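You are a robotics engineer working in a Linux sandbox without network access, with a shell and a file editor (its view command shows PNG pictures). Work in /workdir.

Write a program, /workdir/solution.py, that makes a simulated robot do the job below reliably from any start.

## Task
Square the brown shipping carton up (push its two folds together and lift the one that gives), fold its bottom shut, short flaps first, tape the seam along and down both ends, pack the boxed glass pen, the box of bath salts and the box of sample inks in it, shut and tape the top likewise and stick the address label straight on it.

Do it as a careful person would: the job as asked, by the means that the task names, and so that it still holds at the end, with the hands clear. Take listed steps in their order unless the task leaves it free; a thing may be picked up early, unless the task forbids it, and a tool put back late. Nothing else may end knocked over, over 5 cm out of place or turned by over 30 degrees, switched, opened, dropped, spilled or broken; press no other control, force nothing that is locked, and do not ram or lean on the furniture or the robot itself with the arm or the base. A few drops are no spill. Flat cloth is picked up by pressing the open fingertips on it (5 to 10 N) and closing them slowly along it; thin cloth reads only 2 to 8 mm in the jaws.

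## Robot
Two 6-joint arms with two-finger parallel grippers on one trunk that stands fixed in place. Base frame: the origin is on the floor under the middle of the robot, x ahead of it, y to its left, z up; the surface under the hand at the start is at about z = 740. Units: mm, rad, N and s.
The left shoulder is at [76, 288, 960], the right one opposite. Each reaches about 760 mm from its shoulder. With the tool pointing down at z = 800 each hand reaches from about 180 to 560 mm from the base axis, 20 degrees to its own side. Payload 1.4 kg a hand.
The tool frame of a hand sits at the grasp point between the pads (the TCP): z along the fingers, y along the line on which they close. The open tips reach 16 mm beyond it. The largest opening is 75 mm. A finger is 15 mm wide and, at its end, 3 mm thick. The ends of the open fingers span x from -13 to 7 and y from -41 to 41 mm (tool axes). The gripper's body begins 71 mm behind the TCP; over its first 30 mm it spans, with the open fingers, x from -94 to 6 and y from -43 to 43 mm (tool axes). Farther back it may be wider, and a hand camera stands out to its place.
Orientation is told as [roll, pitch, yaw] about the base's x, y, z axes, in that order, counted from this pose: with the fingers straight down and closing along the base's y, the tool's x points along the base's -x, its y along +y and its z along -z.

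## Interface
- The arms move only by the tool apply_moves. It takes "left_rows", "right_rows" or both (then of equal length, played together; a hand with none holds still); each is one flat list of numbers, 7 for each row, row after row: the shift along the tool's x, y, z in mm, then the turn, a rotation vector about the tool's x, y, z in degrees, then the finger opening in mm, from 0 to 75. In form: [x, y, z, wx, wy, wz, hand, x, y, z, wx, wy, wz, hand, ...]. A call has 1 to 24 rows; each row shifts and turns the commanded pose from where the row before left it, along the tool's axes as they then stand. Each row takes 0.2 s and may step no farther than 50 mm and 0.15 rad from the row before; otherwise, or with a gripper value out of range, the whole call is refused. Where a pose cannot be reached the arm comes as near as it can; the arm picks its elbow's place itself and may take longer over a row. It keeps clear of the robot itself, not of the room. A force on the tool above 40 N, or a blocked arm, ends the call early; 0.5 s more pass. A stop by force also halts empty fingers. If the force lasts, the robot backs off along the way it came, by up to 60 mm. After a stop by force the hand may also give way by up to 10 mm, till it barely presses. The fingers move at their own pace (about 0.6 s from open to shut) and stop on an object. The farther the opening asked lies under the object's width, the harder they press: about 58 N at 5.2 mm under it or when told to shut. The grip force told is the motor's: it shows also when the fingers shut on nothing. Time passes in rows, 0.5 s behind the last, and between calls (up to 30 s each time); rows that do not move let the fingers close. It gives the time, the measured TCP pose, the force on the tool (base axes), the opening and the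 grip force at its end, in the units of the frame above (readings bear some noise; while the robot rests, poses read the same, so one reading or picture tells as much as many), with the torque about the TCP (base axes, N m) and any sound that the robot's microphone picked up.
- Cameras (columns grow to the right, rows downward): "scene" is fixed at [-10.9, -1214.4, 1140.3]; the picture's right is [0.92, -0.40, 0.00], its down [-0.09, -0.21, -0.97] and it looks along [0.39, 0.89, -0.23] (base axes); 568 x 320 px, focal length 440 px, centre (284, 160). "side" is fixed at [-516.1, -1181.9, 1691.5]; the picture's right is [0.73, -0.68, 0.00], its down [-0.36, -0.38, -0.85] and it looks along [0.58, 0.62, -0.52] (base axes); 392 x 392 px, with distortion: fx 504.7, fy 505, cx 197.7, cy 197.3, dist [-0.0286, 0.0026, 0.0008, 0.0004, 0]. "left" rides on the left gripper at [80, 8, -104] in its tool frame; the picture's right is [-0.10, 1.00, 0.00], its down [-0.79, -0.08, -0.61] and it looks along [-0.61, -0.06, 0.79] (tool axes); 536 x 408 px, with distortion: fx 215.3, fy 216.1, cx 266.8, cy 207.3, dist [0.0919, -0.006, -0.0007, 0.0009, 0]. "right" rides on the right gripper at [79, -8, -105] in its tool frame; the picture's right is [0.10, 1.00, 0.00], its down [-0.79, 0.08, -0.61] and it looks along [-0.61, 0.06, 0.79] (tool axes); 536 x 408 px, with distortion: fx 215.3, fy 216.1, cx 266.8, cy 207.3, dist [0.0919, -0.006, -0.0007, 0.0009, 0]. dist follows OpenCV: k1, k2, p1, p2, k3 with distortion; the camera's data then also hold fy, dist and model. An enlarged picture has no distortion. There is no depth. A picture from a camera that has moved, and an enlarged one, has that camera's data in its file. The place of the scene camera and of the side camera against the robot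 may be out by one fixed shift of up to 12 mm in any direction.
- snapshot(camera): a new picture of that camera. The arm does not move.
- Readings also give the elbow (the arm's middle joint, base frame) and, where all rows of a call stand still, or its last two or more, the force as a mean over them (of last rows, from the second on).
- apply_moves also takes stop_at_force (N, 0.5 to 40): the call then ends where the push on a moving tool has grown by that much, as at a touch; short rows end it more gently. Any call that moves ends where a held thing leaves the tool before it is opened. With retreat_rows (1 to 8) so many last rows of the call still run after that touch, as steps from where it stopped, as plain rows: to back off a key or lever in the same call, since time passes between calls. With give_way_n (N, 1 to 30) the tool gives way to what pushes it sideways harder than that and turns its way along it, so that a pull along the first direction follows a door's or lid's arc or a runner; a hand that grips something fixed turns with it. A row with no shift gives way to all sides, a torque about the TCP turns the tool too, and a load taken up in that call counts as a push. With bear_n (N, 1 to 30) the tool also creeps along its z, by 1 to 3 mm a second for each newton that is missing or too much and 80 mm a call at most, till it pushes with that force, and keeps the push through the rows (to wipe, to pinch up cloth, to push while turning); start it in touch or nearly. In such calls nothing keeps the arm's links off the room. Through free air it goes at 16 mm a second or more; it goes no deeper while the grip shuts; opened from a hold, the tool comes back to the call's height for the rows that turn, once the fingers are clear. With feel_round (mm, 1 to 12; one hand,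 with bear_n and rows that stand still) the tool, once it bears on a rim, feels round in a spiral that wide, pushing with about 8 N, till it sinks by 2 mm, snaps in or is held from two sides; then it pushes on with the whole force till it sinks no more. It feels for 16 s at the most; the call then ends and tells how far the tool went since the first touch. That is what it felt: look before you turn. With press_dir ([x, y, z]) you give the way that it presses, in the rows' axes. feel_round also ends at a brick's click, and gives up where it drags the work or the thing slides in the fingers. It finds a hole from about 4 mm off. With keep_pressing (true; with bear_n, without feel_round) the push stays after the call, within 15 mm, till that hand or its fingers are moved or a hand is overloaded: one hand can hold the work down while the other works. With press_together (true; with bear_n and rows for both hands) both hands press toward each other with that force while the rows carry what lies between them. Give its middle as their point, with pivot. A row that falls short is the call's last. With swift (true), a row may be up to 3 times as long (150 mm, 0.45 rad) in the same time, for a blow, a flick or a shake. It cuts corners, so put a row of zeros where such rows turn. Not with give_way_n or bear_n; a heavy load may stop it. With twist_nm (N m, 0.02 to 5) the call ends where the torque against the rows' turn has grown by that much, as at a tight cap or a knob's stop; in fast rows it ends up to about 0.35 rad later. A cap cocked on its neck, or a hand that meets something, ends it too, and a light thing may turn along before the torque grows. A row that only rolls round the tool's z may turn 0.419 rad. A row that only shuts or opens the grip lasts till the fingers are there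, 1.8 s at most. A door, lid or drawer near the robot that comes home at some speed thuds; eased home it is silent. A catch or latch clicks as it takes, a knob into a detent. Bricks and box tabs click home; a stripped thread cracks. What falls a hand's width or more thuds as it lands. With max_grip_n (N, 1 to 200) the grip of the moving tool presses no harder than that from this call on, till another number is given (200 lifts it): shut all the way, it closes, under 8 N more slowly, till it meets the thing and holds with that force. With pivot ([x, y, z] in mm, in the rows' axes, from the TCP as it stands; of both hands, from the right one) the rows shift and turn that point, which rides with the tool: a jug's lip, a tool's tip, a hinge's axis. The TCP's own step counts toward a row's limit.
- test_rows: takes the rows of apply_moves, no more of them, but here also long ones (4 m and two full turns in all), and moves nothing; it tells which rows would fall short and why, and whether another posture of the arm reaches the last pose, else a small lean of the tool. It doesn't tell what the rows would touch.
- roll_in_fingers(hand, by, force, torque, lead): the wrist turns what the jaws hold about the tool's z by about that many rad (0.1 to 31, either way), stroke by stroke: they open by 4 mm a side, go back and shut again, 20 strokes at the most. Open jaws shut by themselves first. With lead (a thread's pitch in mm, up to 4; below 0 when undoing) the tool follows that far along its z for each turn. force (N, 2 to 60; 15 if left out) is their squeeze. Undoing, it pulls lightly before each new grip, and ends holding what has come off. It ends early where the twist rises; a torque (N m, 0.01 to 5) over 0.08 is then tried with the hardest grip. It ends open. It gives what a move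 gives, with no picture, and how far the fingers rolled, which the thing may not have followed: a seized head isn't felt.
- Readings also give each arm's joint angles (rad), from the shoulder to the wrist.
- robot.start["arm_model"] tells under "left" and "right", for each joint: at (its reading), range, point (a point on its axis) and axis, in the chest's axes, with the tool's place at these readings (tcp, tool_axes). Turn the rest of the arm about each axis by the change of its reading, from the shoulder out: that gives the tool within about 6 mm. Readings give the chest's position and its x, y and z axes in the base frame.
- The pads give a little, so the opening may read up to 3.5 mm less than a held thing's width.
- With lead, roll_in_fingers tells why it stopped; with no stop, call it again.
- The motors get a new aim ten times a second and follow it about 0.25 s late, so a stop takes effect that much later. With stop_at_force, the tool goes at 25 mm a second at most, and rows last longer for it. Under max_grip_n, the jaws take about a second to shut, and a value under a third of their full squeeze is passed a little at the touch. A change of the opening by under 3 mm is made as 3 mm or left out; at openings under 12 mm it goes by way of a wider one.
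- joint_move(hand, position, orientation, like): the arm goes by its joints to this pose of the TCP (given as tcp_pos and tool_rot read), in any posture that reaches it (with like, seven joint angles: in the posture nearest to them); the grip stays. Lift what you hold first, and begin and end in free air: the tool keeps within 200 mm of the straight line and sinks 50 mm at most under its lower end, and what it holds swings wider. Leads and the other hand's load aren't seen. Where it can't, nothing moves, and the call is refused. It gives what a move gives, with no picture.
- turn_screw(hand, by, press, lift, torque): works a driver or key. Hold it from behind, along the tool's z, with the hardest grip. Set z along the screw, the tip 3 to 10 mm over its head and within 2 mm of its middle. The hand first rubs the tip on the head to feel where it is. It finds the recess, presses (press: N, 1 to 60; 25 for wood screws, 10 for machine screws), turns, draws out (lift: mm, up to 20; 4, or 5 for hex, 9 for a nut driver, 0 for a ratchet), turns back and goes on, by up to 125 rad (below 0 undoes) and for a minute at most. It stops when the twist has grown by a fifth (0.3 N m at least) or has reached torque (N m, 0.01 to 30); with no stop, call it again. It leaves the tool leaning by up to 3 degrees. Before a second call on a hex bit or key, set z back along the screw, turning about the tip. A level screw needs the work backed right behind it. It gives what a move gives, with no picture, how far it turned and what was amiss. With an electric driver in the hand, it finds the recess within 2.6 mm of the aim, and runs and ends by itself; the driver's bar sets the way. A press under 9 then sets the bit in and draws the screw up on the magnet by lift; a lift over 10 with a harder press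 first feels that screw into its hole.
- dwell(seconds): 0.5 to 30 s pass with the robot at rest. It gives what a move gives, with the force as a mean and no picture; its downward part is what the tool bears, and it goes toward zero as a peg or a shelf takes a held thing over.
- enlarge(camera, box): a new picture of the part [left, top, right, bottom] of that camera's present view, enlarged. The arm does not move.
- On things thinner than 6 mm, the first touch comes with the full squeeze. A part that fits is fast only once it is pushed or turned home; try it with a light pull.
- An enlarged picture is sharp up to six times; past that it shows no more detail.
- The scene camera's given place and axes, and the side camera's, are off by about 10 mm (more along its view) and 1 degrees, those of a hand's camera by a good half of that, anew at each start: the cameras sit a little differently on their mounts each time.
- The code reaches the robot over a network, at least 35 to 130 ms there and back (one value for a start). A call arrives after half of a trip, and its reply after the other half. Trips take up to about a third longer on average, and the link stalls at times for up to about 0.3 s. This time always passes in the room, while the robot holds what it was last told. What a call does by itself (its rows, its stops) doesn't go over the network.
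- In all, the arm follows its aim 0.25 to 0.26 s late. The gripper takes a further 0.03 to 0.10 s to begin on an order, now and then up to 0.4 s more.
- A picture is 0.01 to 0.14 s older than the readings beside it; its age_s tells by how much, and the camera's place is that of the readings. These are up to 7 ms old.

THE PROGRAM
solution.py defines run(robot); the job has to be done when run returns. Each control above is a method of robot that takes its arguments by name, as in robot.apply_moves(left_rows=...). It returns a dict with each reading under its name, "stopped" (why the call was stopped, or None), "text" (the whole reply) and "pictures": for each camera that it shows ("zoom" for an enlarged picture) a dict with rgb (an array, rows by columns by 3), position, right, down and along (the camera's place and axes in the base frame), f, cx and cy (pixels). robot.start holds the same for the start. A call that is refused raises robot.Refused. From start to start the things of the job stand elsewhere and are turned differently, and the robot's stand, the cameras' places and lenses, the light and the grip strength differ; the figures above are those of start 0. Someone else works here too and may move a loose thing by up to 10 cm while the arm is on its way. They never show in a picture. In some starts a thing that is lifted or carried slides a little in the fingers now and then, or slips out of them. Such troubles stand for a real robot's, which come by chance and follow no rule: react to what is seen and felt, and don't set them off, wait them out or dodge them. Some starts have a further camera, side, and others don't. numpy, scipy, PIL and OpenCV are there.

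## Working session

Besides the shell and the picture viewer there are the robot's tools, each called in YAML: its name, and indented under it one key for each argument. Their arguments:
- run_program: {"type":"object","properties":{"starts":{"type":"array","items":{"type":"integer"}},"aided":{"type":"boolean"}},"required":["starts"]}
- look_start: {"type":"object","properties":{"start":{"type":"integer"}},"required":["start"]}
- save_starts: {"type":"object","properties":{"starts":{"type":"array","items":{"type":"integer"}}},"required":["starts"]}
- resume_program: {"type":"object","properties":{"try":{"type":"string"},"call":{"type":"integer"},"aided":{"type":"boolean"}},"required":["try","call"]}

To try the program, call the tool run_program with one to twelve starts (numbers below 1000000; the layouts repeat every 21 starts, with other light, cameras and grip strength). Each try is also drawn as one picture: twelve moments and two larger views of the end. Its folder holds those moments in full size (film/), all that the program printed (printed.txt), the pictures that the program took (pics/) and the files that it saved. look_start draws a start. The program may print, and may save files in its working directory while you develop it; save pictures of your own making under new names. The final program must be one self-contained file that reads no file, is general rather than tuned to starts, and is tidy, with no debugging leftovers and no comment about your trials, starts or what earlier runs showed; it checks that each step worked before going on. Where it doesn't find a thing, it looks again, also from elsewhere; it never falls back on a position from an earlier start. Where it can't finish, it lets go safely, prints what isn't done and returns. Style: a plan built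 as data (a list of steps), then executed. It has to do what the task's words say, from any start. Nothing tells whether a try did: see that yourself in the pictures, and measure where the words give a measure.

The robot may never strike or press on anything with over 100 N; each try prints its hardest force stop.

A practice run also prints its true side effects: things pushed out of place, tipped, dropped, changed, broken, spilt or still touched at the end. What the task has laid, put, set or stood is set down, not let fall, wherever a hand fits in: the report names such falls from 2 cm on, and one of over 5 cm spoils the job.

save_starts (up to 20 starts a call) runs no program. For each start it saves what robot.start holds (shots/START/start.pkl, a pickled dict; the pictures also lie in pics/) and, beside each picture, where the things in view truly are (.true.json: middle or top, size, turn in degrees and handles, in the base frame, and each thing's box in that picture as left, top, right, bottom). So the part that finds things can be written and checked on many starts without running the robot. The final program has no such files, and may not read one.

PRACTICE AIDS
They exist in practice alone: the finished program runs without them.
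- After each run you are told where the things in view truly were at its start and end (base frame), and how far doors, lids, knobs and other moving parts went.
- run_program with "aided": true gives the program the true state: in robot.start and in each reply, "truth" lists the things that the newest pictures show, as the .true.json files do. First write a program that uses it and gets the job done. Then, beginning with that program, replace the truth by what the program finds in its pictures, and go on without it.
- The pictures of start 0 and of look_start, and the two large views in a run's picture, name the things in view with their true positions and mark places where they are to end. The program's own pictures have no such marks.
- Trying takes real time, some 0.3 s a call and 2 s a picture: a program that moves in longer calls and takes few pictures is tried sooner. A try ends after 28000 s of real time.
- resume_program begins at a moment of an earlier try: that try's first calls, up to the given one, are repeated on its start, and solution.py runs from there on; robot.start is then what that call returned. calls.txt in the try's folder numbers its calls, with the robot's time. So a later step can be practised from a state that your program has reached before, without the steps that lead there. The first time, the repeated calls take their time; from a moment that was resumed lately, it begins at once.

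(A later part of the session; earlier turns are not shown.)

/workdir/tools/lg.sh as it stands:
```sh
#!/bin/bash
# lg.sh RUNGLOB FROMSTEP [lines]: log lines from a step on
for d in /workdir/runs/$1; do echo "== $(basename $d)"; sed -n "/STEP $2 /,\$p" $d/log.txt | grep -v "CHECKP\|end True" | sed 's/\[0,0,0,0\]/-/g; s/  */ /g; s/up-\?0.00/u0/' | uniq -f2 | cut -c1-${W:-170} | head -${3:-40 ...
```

```bash
cd /workdir && W=220 tools/lg.sh 101_start107 11 110 | head -115
```

```text
== 101_start107
232 458s STEP 11 fold the long flaps of the bottom
238 472s . arrived l[ 1.1 0.3 -0.6] r[ 0.2 0.4 -0. ] | [425.7, -165.0, 0.5] up-1.00 c92.3 [0,93,0,86] [1,0,0,0]
239 473s . borne 0.0 [0.0, 0.0, 0.0] [0.0, 0.0, 0.0] l[-1. 1.4 -1.7] r[0.9 1.3 1.8] | [425.7, -165.0, 0.5] up-1.00 c92.3 [0,93,0,86] [1,0,0,0]
240 474s . borne 0.5 [0.0, -0.4, 0.0] [0.0, -0.2, 0.0] l[ 0.2 0.8 -0.1] r[ 0.8 -0.5 1. ] | [425.9, -164.7, 1.8] up-1.00 c92.2 [0,93,0,86] [1,0,0,0]
241 476s . borne 1.0 [0.1, -0.6, 0.0] [0.0, -0.1, 0.0] l[0.2 0.9 0.7] r[ 1.7 -0.7 0. ] | [424.1, -166.7, 6.2] up-1.00 c92.2 [0,93,0,86] [1,0,0,0]
242 477s . borne 1.5 [0.3, -0.9, 0.0] [-0.0, 0.0, 0.0] l[-0.6 -0.2 0.5] r[ 2.1 -1. 0.2] | [425.8, -168.0, 12.5] up-1.00 c92.4 [0,93,0,86] [1,0,0,0]
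243 478s . borne 2.0 [0.4, -0.9, 0.0] [-0.1, 0.2, 0.0] l[-0.4 -0.2 0.6] r[-0.4 0.1 -0.2] | [426.0, -168.8, 18.2] up-1.00 c92.4 [0,93,0,86] [1,0,0,0]
244 479s . borne 2.5 [0.4, -0.8, 0.0] [-0.1, 0.2, 0.0] l[-0. 1.3 0.5] r[-0.1 -0.5 0.6] | [427.9, -169.2, 23.9] up-1.00 c92.4 [0,93,0,86] [1,0,0,0]
245 480s . borne 3.0 [0.7, -1.1, 0.0] [-0.1, 0.2, 0.0] l[ 0.6 -0.3 1.4] r[-0.3 0.3 0. ] | [429.2, -170.2, 30.0] up-1.00 c92.4 [0,93,0,86] [1,0,0,0]
245 480s . pushed l[ 0.6 -0.3 1.4] r[-0.3 0.3 0. ] | [429.2, -170.2, 30.0] up-1.00 c92.4 [0,93,0,86] [1,0,0,0]
250 490s seen [430.7, -169.5, 29.9] up-1.00 c92.2 [0,93,2,86] [2,1,2,0] cpu1
250 490s true [429.5, -170.6, 30.2] up-1.00 c92.4 [0,93,0,86] [1,0,0,0] 
256 503s . arrived l[ 2.6 -1.1 2.1] r[1.5 0.6 0.3] | [429.5, -170.6, 30.2] up-1.00 c92.4 [0,93,0,86] [1,0,0,0]
257 504s . borne 0.0 [0.0, 0.0, 0.0] [0.0, 0.0, 0.0] l[ 0.9 -0.2 -2.3] r[-0.4 -0.3 -1.4] | [429.6, -170.0, 30.3] up-1.00 c92.1 [1,93,0,86] [1,0,0,0]
258 505s . borne 0.4 [-2.4, -1.4, -0.5] [2.5, 1.4, -0.9] l[ 1.2 1. -2.3] r[-1.1 -1.4 -4.7] | [431.1, -169.8, 30.7] up-1.00 c92.0 [7,93,2,86] [1,0,0,0]
259 506s . borne 0.9 [-4.8, -2.8, -1.0] [5.3, 3.0, -1.8] l[ 1.4 1.2 -3.5] r[ 0.4 -1.8 -3.2] | [432.3, -169.8, 31.4] up-1.00 c92.0 [14,93,6,86] [1,0,0,0]
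260 507s . borne 1.3 [-5.5, -3.1, -1.1] [5.7, 3.2, -2.8] l[ 0.5 0.6 -1.9] r[ 1.5 -1.2 0.7] | [432.4, -169.6, 31.3] up-1.00 c92.0 [22,93,6,86] [1,0,0,0]
261 508s . borne 1.8 [-5.5, -3.1, -1.1] [5.4, 3.1, -3.8] l[ 0.5 0.6 -3. ] r[ 1.9 -0.7 0.3] | [432.5, -169.8, 31.4] up-1.00 c92.0 [31,93,7,86] [1,0,0,0]
262 509s . borne 2.2 [-5.2, -3.0, -1.0] [4.7, 2.7, -4.4] l[-0.3 -0. 1. ] r[ 2.4 -0.9 0.8] | [431.8, -169.8, 31.5] up-1.00 c92.0 [39,93,7,86] [1,0,0,0]
263 510s . borne 2.7 [-4.6, -2.6, -0.8] [3.9, 2.3, -4.9] l[-0.1 -0.9 0.7] r[ 3.1 -1. 1.9] | [431.9, -169.8, 31.5] up-1.00 c92.0 [47,93,7,86] [1,0,0,0]
264 511s . borne 3.1 [-3.9, -2.2, -0.6] [3.3, 1.9, -5.4] l[-0.1 -1.7 -2. ] r[ 3.4 -0.4 0.4] | [431.6, -169.9, 31.5] up-1.00 c92.0 [56,93,6,86] [2,0,0,0]
265 512s . borne 3.6 [-2.8, -1.6, -0.3] [2.2, 1.3, -4.8] l[ 1. -2.1 -3.2] r[ 2.8 -0.2 2.3] | [431.6, -169.9, 31.5] up-1.00 c92.0 [62,93,5,87] [2,0,0,0]
266 513s . borne 4.0 [-1.7, -1.0, -0.1] [1.4, 0.8, -4.9] l[ 0.9 -2.7 -2.6] r[ 2.1 -0.6 3. ] | [431.6, -169.9, 31.5] up-1.00 c92.0 [68,93,4,88] [2,0,0,0]
267 514s . borne 4.4 [-0.9, -0.5, -0.0] [0.9, 0.5, -5.1] l[-1.8 -1.6 -5. ] r[4.2 0.7 2.7] | [431.6, -169.9, 31.5] up-1.00 c92.0 [76,93,2,88] [2,0,0,0]
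268 515s . borne 4.9 [-0.0, -0.0, 0.2] [0.2, 0.1, -5.2] l[ 0.6 -0.6 -2.9] r[5. 1.2 1.5] | [431.6, -170.0, 31.5] up-1.00 c92.0 [85,93,2,89] [2,0,0,0]
269 516s . borne 5.3 [0.1, 0.1, 0.2] [0.0, 0.0, -7.9] l[ 1. 1.5 -6.6] r[ 4.6 0.9 -2.3] | [431.6, -170.0, 31.5] up-1.00 c92.0 [90,93,2,90] [2,0,0,0]
270 517s . borne 5.8 [-0.1, -0.0, 0.5] [0.0, 0.0, -12.0] l[ 1.3 1.4 -7. ] r[ 4.3 0.7 -3.3] | [431.6, -170.0, 31.5] up-1.00 c92.0 [90,93,2,90] [2,0,0,0]
271 518s . borne 6.2 [-0.3, -0.2, 0.8] [0.0, 0.0, -14.0] l[-2. -0.7 2. ] r[ 4.6 0.4 -3.6] | [431.6, -170.0, 31.5] up-1.00 c92.0 [90,93,2,91] [2,0,0,0]
272 519s . borne 6.7 [-0.2, -0.1, 0.8] [0.0, 0.0, -14.0] l[-0.3 -0.9 6. ] r[ 4.6 0.4 -3.6] | [431.6, -170.0, 31.5] up-1.00 c92.0 [90,93,2,91] [2,0,0,0]
273 520s . borne 7.1 [-0.7, -0.4, 0.3] [0.6, 0.3, -14.0] l[2.1 0.9 4.9] r[ 5.7 0.3 -3.1] | [431.4, -170.0, 31.4] up-1.00 c92.0 [90,93,2,91] [2,0,0,0]
274 521s . borne 7.6 [-3.4, -2.0, -0.9] [3.0, 1.7, -14.0] l[0.5 0.8 1.9] r[ 5.8 1.4 -3.5] | [431.4, -169.9, 31.4] up-1.00 c92.0 [90,93,9,91] [2,0,0,0]
275 522s . borne 8.0 [-5.9, -3.4, -2.0] [5.4, 3.1, -14.0] l[-1.2 0.2 0.8] r[ 6.8 1.3 -3.2] | [431.4, -170.0, 31.4] up-1.00 c92.0 [90,93,17,91] [2,0,0,0]
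276 523s . borne 8.4 [-5.8, -3.3, -3.1] [5.3, 3.1, -14.0] l[-0.5 0.7 0.4] r[ 6.6 1.1 -3.3] | [431.3, -170.0, 31.4] up-1.00 c92.0 [90,93,24,91] [2,0,0,0]
277 524s . borne 8.9 [-5.7, -3.3, -4.2] [5.2, 3.0, -14.0] l[-2.9 -1. -1.9] r[ 6.3 1. -3.8] | [431.1, -170.1, 31.5] up-1.00 c92.0 [90,93,35,91] [2,0,0,0]
278 525s . borne 9.3 [-4.9, -2.8, -4.9] [4.7, 2.7, -14.0] l[-9.3 -3.8 -1.6] r[ 6.2 1. -3.8] | [431.1, -170.1, 31.5] up-1.00 c92.0 [90,93,47,91] [2,0,0,0]
279 526s . borne 9.3 [-4.4, -2.5, -4.4] [4.7, 2.7, -14.0] l[-9.3 -3.5 -1.7] r[ 6.2 1. -3.8] | [431.1, -170.1, 31.5] up-1.00 c92.0 [90,93,48,91] [2,0,0,0]
280 527s . borne 9.3 [-3.9, -2.2, -4.0] [4.7, 2.7, -14.0] l[-9.3 -3.4 -1.5] r[ 6.2 1. -3.8] | [431.3, -170.1, 31.4] up-1.00 c92.0 [90,93,48,91] [2,0,0,0]
281 528s . borne 9.3 [-3.4, -2.0, -3.5] [4.7, 2.7, -14.0] l[-9.2 -3.4 -1.5] r[ 6.2 1. -3.8] | [431.4, -170.0, 31.4] up-1.00 c92.0 [90,93,48,91] [2,0,0,0]
282 528s . borne 9.8 [-2.6, -1.5, -3.6] [4.1, 2.4, -14.0] l[ 0.2 1.4 -0.2] r[ 6.2 1. -3.8] | [431.4, -170.0, 31.4] up-1.00 c92.0 [90,93,48,91] [2,0,0,0]
283 530s . borne 10.2 [-2.0, -1.2, -3.6] [3.3, 1.9, -14.0] l[7.7 4.6 2.6] r[ 6.2 1. -3.8] | [431.4, -170.0, 31.4] up-1.00 c92.0 [90,93,48,91] [2,0,0,0]
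284 530s . borne 10.2 [-2.3, -1.3, -4.1] [3.3, 1.9, -14.0] l[7.4 4.8 1.8] r[ 6.2 1. -3.8] | [431.4, -170.0, 31.4] up-1.00 c92.0 [90,93,48,91] [2,0,0,0]
285 532s . borne 10.2 [-2.5, -1.4, -4.5] [3.3, 1.9, -14.0] l[5.5 3.8 0.6] r[ 6.2 1. -3.8] | [431.4, -170.0, 31.4] up-1.00 c92.0 [90,93,50,91] [2,0,0,0]
286 532s . borne 10.7 [-1.8, -1.0, -4.4] [2.3, 1.3, -14.0] l[12.5 5.8 2.5] r[ 5.1 0.4 -3.3] | [430.1, -170.9, 31.4] up-1.00 c92.0 [90,93,51,91] [3,0,-1,0]
287 534s . borne 10.7 [-2.0, -1.2, -4.9] [2.3, 1.3, -14.0] l[11.6 6.5 1.7] r[ 4.6 0.3 -3.3] | [430.0, -170.9, 31.5] up-1.00 c92.0 [90,93,51,91] [3,0,-1,0]
288 534s . borne 10.7 [-2.3, -1.3, -5.3] [2.3, 1.3, -14.0] l[10.3 7.6 0.8] r[ 4.6 0.3 -3.3] | [430.0, -171.0, 31.5] up-1.00 c92.0 [90,93,53,91] [3,0,-1,0]
289 535s . borne 11.1 [-1.5, -0.8, -5.5] [1.4, 0.8, -14.0] l[15.9 7.5 2.6] r[ 1.9 -1.9 -3.9] | [427.6, -172.7, 31.5] up-1.00 c92.0 [90,93,56,91] [5,0,-3,0]
290 536s . borne 11.1 [-1.6, -0.9, -6.0] [1.4, 0.8, -14.0] l[15.5 7.8 1.6] r[ 1.9 -1.9 -3.9] | [427.5, -172.8, 31.4] up-1.00 c92.0 [90,93,56,91] [5,0,-3,0]
291 537s . borne 11.1 [-1.7, -1.0, -6.4] [1.4, 0.8, -14.0] l[15.5 8.6 1.3] r[ 1.9 -1.9 -3.9] | [427.4, -172.8, 31.5] up-1.00 c92.0 [90,93,56,91] [5,0,-4,0]
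292 538s . borne 11.1 [-1.9, -1.1, -6.8] [1.4, 0.8, -14.0] l[15. 8.6 0.7] r[ 1.4 -2. -3.9] | [427.0, -172.9, 31.5] up-1.00 c92.0 [90,93,56,91] [5,0,-4,0]
293 539s . borne 11.6 [-1.0, -0.6, -6.8] [0.7, 0.4, -14.0] l[22. 7.9 2. ] r[-2.4 -4.2 -4.7] | [423.6, -175.0, 31.4] up-1.00 c92.0 [90,93,55,91] [8,0,-7,0]
294 540s . borne 12.0 [-0.0, -0.0, -6.8] [0.0, 0.0, -14.0] l[32.6 15.8 -8.4] r[-11.2 -9.9 -5.3] | [414.6, -180.5, 31.5] up-1.00 c92.0 [90,93,31,91] [15,0,-4,0]
295 541s . borne 12.0 [-0.0, -0.0, -6.2] [0.0, 0.0, -14.0] l[ 30.3 18.6 -15.4] r[-12. -10.3 -5.3] | [413.9, -180.8, 31.5] up-1.00 c92.0 [90,93,31,91] [16,0,-4,0]
296 542s . borne 12.0 [-0.0, -0.0, -5.1] [0.0, 0.0, -14.0] l[ 30.2 18.1 -15.2] r[-11.9 -10.6 -5.4] | [413.7, -180.9, 31.4] up-1.00 c92.0 [90,93,31,91] [16,0,-4,0]
297 543s . borne 12.0 [-0.0, -0.0, -4.0] [0.0, 0.0, -14.0] l[ 29.7 18.1 -16.1] r[-12.4 -10.7 -5.4] | [413.6, -181.0, 31.5] up-1.00 c92.0 [90,93,31,91] [16,0,-4,0]
299 547s . borne 12.0 [-0.0, -0.0, -2.9] [0.0, 0.0, -14.0] l[ 29.9 17.7 -15.2] r[-12.4 -10.7 -5.4] | [413.3, -181.3, 31.5] up-1.00 c92.0 [90,93,31,91] [16,0,-4,0]
300 548s . borne 12.0 [-0.0, -0.0, -1.8] [0.0, 0.0, -14.0] l[ 29.3 17.4 -15. ] r[-13.4 -11. -5.3] | [412.7, -181.5, 31.5] up-1.00 c92.0 [90,93,31,91] [17,0,-3,0]
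301 549s . borne 12.0 [-0.0, -0.0, -0.8] [0.0, 0.0, -14.0] l[ 29.4 16.9 -13.5] r[-13.6 -11. -5.3] | [412.3, -181.7, 31.5] up-1.00 c92.0 [90,93,31,91] [17,0,-3,0]
302 550s . borne 12.0 [-0.0, -0.0, 0.2] [0.0, 0.0, -14.0] l[ 29.2 16.8 -13.4] r[-14.1 -11.5 -5.9] | [412.0, -181.8, 31.5] up-1.00 c92.0 [90,93,31,91] [17,0,-2,0]
304 553s . borne 12.0 [-0.0, -0.0, 0.2] [0.0, 0.0, -14.0] l[ 28.8 16.4 -13.4] r[-14.6 -11.6 -5.9] | [411.8, -182.1, 31.5] up-1.00 c92.0 [90,93,31,91] [17,0,-2,0]
305 554s . borne 12.0 [-0.0, -0.0, 0.2] [0.0, 0.0, -14.0] l[ 28.8 16.4 -13.4] r[-14.6 -11.6 -5.9] | [411.7, -182.1, 31.5] up-1.00 c92.0 [90,93,31,91] [17,0,-2,0]
306 555s . borne 12.0 [-0.0, -0.0, 0.2] [0.0, 0.0, -14.0] l[ 28.8 16.4 -13.4] r[-15.1 -11.7 -5.9] | [411.5, -182.2, 31.5] up-1.00 c92.0 [90,93,31,91] [17,0,-2,0]
307 556s . borne 12.0 [-0.0, -0.0, 0.2] [0.0, 0.0, -14.0] l[ 28.8 16.4 -13.4] r[-15.1 -11.7 -5.9] | [411.5, -182.3, 31.5] up-1.00 c92.0 [90,93,31,91] [17,0,-2,0]
309 560s . borne 12.0 [-0.0, -0.0, 0.2] [0.0, 0.0, -14.0] l[ 28.5 16.6 -13.7] r[-15.1 -11.7 -5.9] | [411.2, -182.4, 31.5] up-1.00 c91.9 [90,93,31,91] [18,0,-2,0]
310 561s . borne 12.0 [-0.0, -0.0, 0.2] [0.0, 0.0, -14.0] l[ 28.5 16.6 -13.7] r[-15.5 -11.8 -5.8] | [411.1, -182.4, 31.6] up-1.00 c91.9 [90,93,31,91] [18,0,-2,0]
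311 562s . borne 12.0 [-0.0, -0.0, 0.2] [0.0, 0.0, -14.0] l[ 28.5 16.6 -13.7] r[-15.5 -11.8 -5.8] | [411.0, -182.5, 31.5] up-1.00 c91.9 [90,93,31,91] [18,0,-2,0]
312 563s . borne 12.0 [-0.0, -0.0, 0.2] [0.0, 0.0, -14.0] l[ 27.7 15.8 -13.7] r[-15.5 -11.8 -5.8] | [411.0, -182.6, 31.5] up-1.00 c91.9 [90,93,31,91] [18,0,-2,0]
313 565s . folded 12.0 l[ 27.7 15.8 -13.7] r[-15.6 -11.9 -5.8] | [410.8, -182.7, 31.5] up-1.00 c91.9 [90,93,31,91] [18,0,-2,0]
323 579s seen [432.1, -171.2, 31.2] up-1.00 c91.2 [50,93,31,86] [6,0,0,0] cpu1
323 579s true [430.4, -170.6, 32.0] up-1.00 c91.0 [50,93,31,86] [7,0,0,0] 
330 596s . arrived l[-2.1 0.5 0.4] r[-0.3 0.1 0.2] | [430.5, -170.5, 32.0] up-1.00 c91.0 [50,93,31,86] [7,0,0,0]
331 597s . borne 0.0 [0.0, 0.0, 0.0] [0.0, 0.0, 0.0] l[ 0.8 0.6 -3.3] r[-1. 0.2 1. ] | [429.2, -171.8, 32.4] up-1.00 c90.6 [51,93,31,86] [7,0,0,0]
332 598s . borne 0.4 [-0.3, -0.2, -0.2] [0.6, 0.4, -1.4] l[ 0.8 0.6 -1.9] r[-0.1 -0.8 0.4] | [429.5, -171.9, 32.4] up-1.00 c90.8 [57,93,31,87] [7,0,0,0]
333 599s . borne 0.9 [-0.7, -0.4, -0.5] [1.1, 0.7, -2.6] l[-0. 0.5 -1.5] r[ 0.1 -0.8 -0.9] | [429.3, -171.9, 32.5] up-1.00 c90.9 [64,93,31,88] [7,0,0,0]
334 600s . borne 1.4 [-0.7, -0.4, -0.5] [1.0, 0.6, -3.3] l[-0.1 0.6 -1.6] r[ 0.2 -0.6 -0.8] | [429.3, -171.9, 32.5] up-1.00 c90.9 [69,93,31,88] [7,0,0,0]
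335 601s . borne 1.8 [-0.6, -0.4, -0.4] [0.9, 0.5, -4.0] l[ 0. 0.5 -2.3] r[ 1. -1.4 -2.1] | [429.3, -171.9, 32.5] up-1.00 c90.9 [76,93,31,89] [7,0,0,0]
336 602s . borne 2.2 [-0.3, -0.2, -0.3] [0.6, 0.3, -4.0] l[-0.2 1.3 -4.3] r[ 0.5 -0.1 -1.1] | [429.3, -171.9, 32.5] up-1.00 c90.9 [81,93,31,89] [7,0,0,0]
337 603s . borne 2.7 [0.1, 0.1, 0.0] [0.2, 0.1, -4.0] l[ 1. 2.6 -5.4] r[ 1. -0. -0.4] | [429.3, -171.9, 32.4] up-1.00 c90.9 [86,93,31,89] [7,0,0,0]
338 604s . borne 3.2 [0.3, 0.2, 0.3] [0.0, 0.0, -6.2] l[ 2.4 1.4 -6.2] r[-0.1 -1.4 -1.5] | [428.5, -172.5, 32.5] up-1.00 c90.9 [90,93,31,90] [8,0,0,0]
339 605s . borne 3.6 [0.2, 0.1, 0.5] [0.0, 0.0, -10.3] l[ 1.8 0.3 -3.7] r[-0.8 -1.6 -2.1] | [428.5, -172.5, 32.5] up-1.00 c90.9 [90,93,31,90] [8,0,0,0]
340 606s . borne 4.0 [0.1, 0.1, 0.6] [0.0, 0.0, -14.0] l[ 1.1 -0.5 5.5] r[-2.3 -1.9 -3.6] | [428.5, -172.5, 32.5] up-1.00 c90.9 [90,93,31,91] [8,0,0,0]
341 607s . borne 4.5 [-0.1, -0.0, 0.4] [0.0, 0.0, -14.0] l[ 1.1 -0.5 1.8] r[-1.9 -1.8 -3.5] | [428.5, -172.5, 32.5] up-1.00 c90.9 [90,93,31,91] [8,0,0,0]
342 608s . borne 5.0 [-0.2, -0.1, 0.3] [0.0, 0.0, -14.0] l[-1.6 -1.3 0.5] r[-1.9 -1.8 -3.5] | [428.5, -172.5, 32.5] up-1.00 c90.9 [90,93,31,92] [8,0,0,0]
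343 609s . borne 5.4 [-1.1, -0.6, -0.8] [1.0, 0.6, -14.0] l[-0.9 0.2 1.3] r[-1. -1.1 -3.4] | [428.6, -172.4, 32.5] up-1.00 c90.9 [90,93,34,92] [8,0,0,0]
344 610s . borne 5.9 [-2.2, -1.3, -2.2] [2.1, 1.2, -14.0] l[-4.6 -2.1 -0.7] r[-0.3 -0.9 -3.2] | [428.6, -172.4, 32.4] up-1.00 c90.9 [90,93,44,92] [8,0,0,0]
345 611s . borne 6.3 [-2.5, -1.5, -3.4] [2.6, 1.6, -14.0] l[-4.8 -1.3 -1.6] r[-0.3 -0.9 -3.2] | [428.6, -172.3, 32.4] up-1.00 c90.9 [90,93,50,92] [8,0,0,0]
346 612s . borne 6.8 [-2.6, -1.6, -4.6] [2.8, 1.7, -14.0] l[-5.8 -1.8 -0.7] r[-0.3 -0.9 -3.2] | [428.6, -172.3, 32.4] up-1.00 c90.9 [90,93,56,92] [8,0,0,0]
347 613s . borne 7.2 [-2.4, -1.4, -5.0] [2.6, 1.6, -14.0] l[-6. -2.1 -2.6] r[-0.2 -2.1 -3.4] | [428.5, -172.5, 32.5] up-1.00 c90.9 [90,93,64,92] [8,0,0,0]
348 614s . borne 7.6 [-1.6, -0.9, -4.4] [1.9, 1.1, -14.0] l[-6.5 -2.9 -2. ] r[-0. -2.9 -2.1] | [428.5, -172.5, 32.5] up-1.00 c90.9 [90,93,70,92] [8,0,0,0]
349 615s . borne 8.1 [-0.9, -0.5, -3.8] [1.1, 0.7, -14.0] l[-5.3 -1.8 -0.1] r[-0.7 -2.9 -3.1] | [428.6, -172.5, 32.5] up-1.00 c90.9 [90,93,74,92] [8,0,0,0]
350 616s . borne 8.6 [-0.4, -0.3, -3.3] [0.6, 0.3, -14.0] l[-4.6 -1.5 3.3] r[ 0.2 -3. -2.7] | [429.2, -171.9, 32.4] up-1.00 c90.9 [90,93,77,92] [7,0,0,0]
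351 617s . borne 9.0 [-0.0, -0.0, -3.2] [0.0, 0.0, -14.0] l[-3.6 -1.1 8.3] r[-1.2 -2.3 -3.1] | [429.2, -171.9, 32.4] up-1.00 c90.9 [90,93,77,92] [7,0,0,0]
352 618s . borne 9.0 [-0.0, -0.0, -3.8] [0.0, 0.0, -14.0] l[-3.7 -1.4 8.8] r[-0.7 -2.3 -3. ] | [429.2, -171.9, 32.4] up-1.00 c90.9 [90,93,78,92] [7,0,0,0]
353 619s . borne 9.0 [-0.0, -0.0, -4.5] [0.0, 0.0, -14.0] l[-4. -1. 7.3] r[-0.7 -2.3 -3. ] | [429.2, -171.9, 32.4] up-1.00 c90.9 [90,93,79,92] [7,0,0,0]
354 620s . borne 9.0 [-0.0, -0.0, -5.1] [0.0, 0.0, -14.0] l[-3.3 -0.3 6.1] r[-0.7 -2.3 -3. ] | [429.2, -171.9, 32.4] up-1.00 c90.9 [90,93,79,92] [7,0,0,0]
356 624s . borne 9.0 [-0.0, -0.0, -5.6] [0.0, 0.0, -14.0] l[-3.8 -0.4 6.1] r[-0.7 -2.3 -3. ] | [429.2, -171.9, 32.4] up-1.00 c90.9 [90,93,80,92] [7,0,0,0]
357 625s . borne 9.0 [-0.0, -0.0, -6.1] [0.0, 0.0, -14.0] l[-3.6 -0.6 4.4] r[-0.7 -2.3 -3. ] | [429.2, -171.9, 32.4] up-1.00 c90.9 [90,93,81,92] [7,0,0,0]
358 626s . borne 9.0 [-0.0, -0.0, -6.4] [0.0, 0.0, -14.0] l[-3.6 -0. 3.6] r[-0.7 -2.3 -3. ] | [429.2, -171.9, 32.4] up-1.00 c90.9 [90,93,81,92] [7,0,0,0]
359 627s . borne 9.0 [-0.0, -0.0, -6.7] [0.0, 0.0, -14.0] l[-4.2 -0.5 2.5] r[-0.7 -2.3 -3. ] | [429.1, -171.9, 32.4] up-1.00 c90.9 [90,93,83,92] [7,0,0,0]
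361 630s . borne 9.0 [-0.0, -0.0, -6.9] [0.0, 0.0, -14.0] l[-3.7 0.1 1.3] r[-0.9 -2. -3.4] | [429.1, -171.9, 32.4] up-1.00 c90.9 [90,93,85,92] [7,0,0,0]
363 634s . borne 9.0 [-0.0, -0.0, -7.0] [0.0, 0.0, -14.0] l[-3.7 0.1 0.2] r[-0.6 -2.7 -3.4] | [429.1, -171.9, 32.4] up-1.00 c90.9 [90,93,85,92] [7,0,0,0]
364 636s . folded 9.0 l[-3.7 0.1 0.2] r[-0.6 -2.7 -3.4] | [429.1, -171.9, 32.4] up-1.00 c90.9 [90,93,85,92] [7,0,0,0]
375 653s seen [431.4, -171.8, 31.8] up-1.00 c90.8 [54,93,52,86] [7,0,0,0] cpu1
375 653s true [429.1, -171.5, 32.4] up-1.00 c90.5 [53,93,51,87] [7,0,0,0] 
375 653s STEP 12 tape the bottom
381 667s relook 1 tape gun [ 300.4 -738.5] 12 err [-4.6 3.7 1.9] -0.5 tilt 0 
387 673s grasp0 tape gun [ 1.8 -0.4 -0.9] [-0.1 -0.7 0.1] w 22.0 true-old [ 7.8 -1.9 -0.6] 0
389 675s grasp tape gun [-0. 0.1 -1. ] [-0.1 -0.8 -0.1] w 22.0 true-old [ 5.3 -2.2 -2.4] 1
393 683s grasp tape gun [-0. 0.5 0.1] [-0.1 0.2 0.2] w 22.0 true-old [ 0.1 -0. -3.4] 92
399 692s . arrived l[0.9 2.8 0.5] r[ 1.5 1.9 11.3] | [429.1, -171.5, 32.4] up-1.00 c90.5 [53,93,51,87] [7,0,0,0]
402 697s . roller [138.5, -52.0, 90.0, 0.0, 0.0] [144.2, 5.8, -43.9] l[ 2.4 3.5 -6.6] r[ 2.2 -0.5 9.4] | [430.0, -172.2, 32.5] up-1.00 c90.3 [90,93,90,90] [7,0,0,0]
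```

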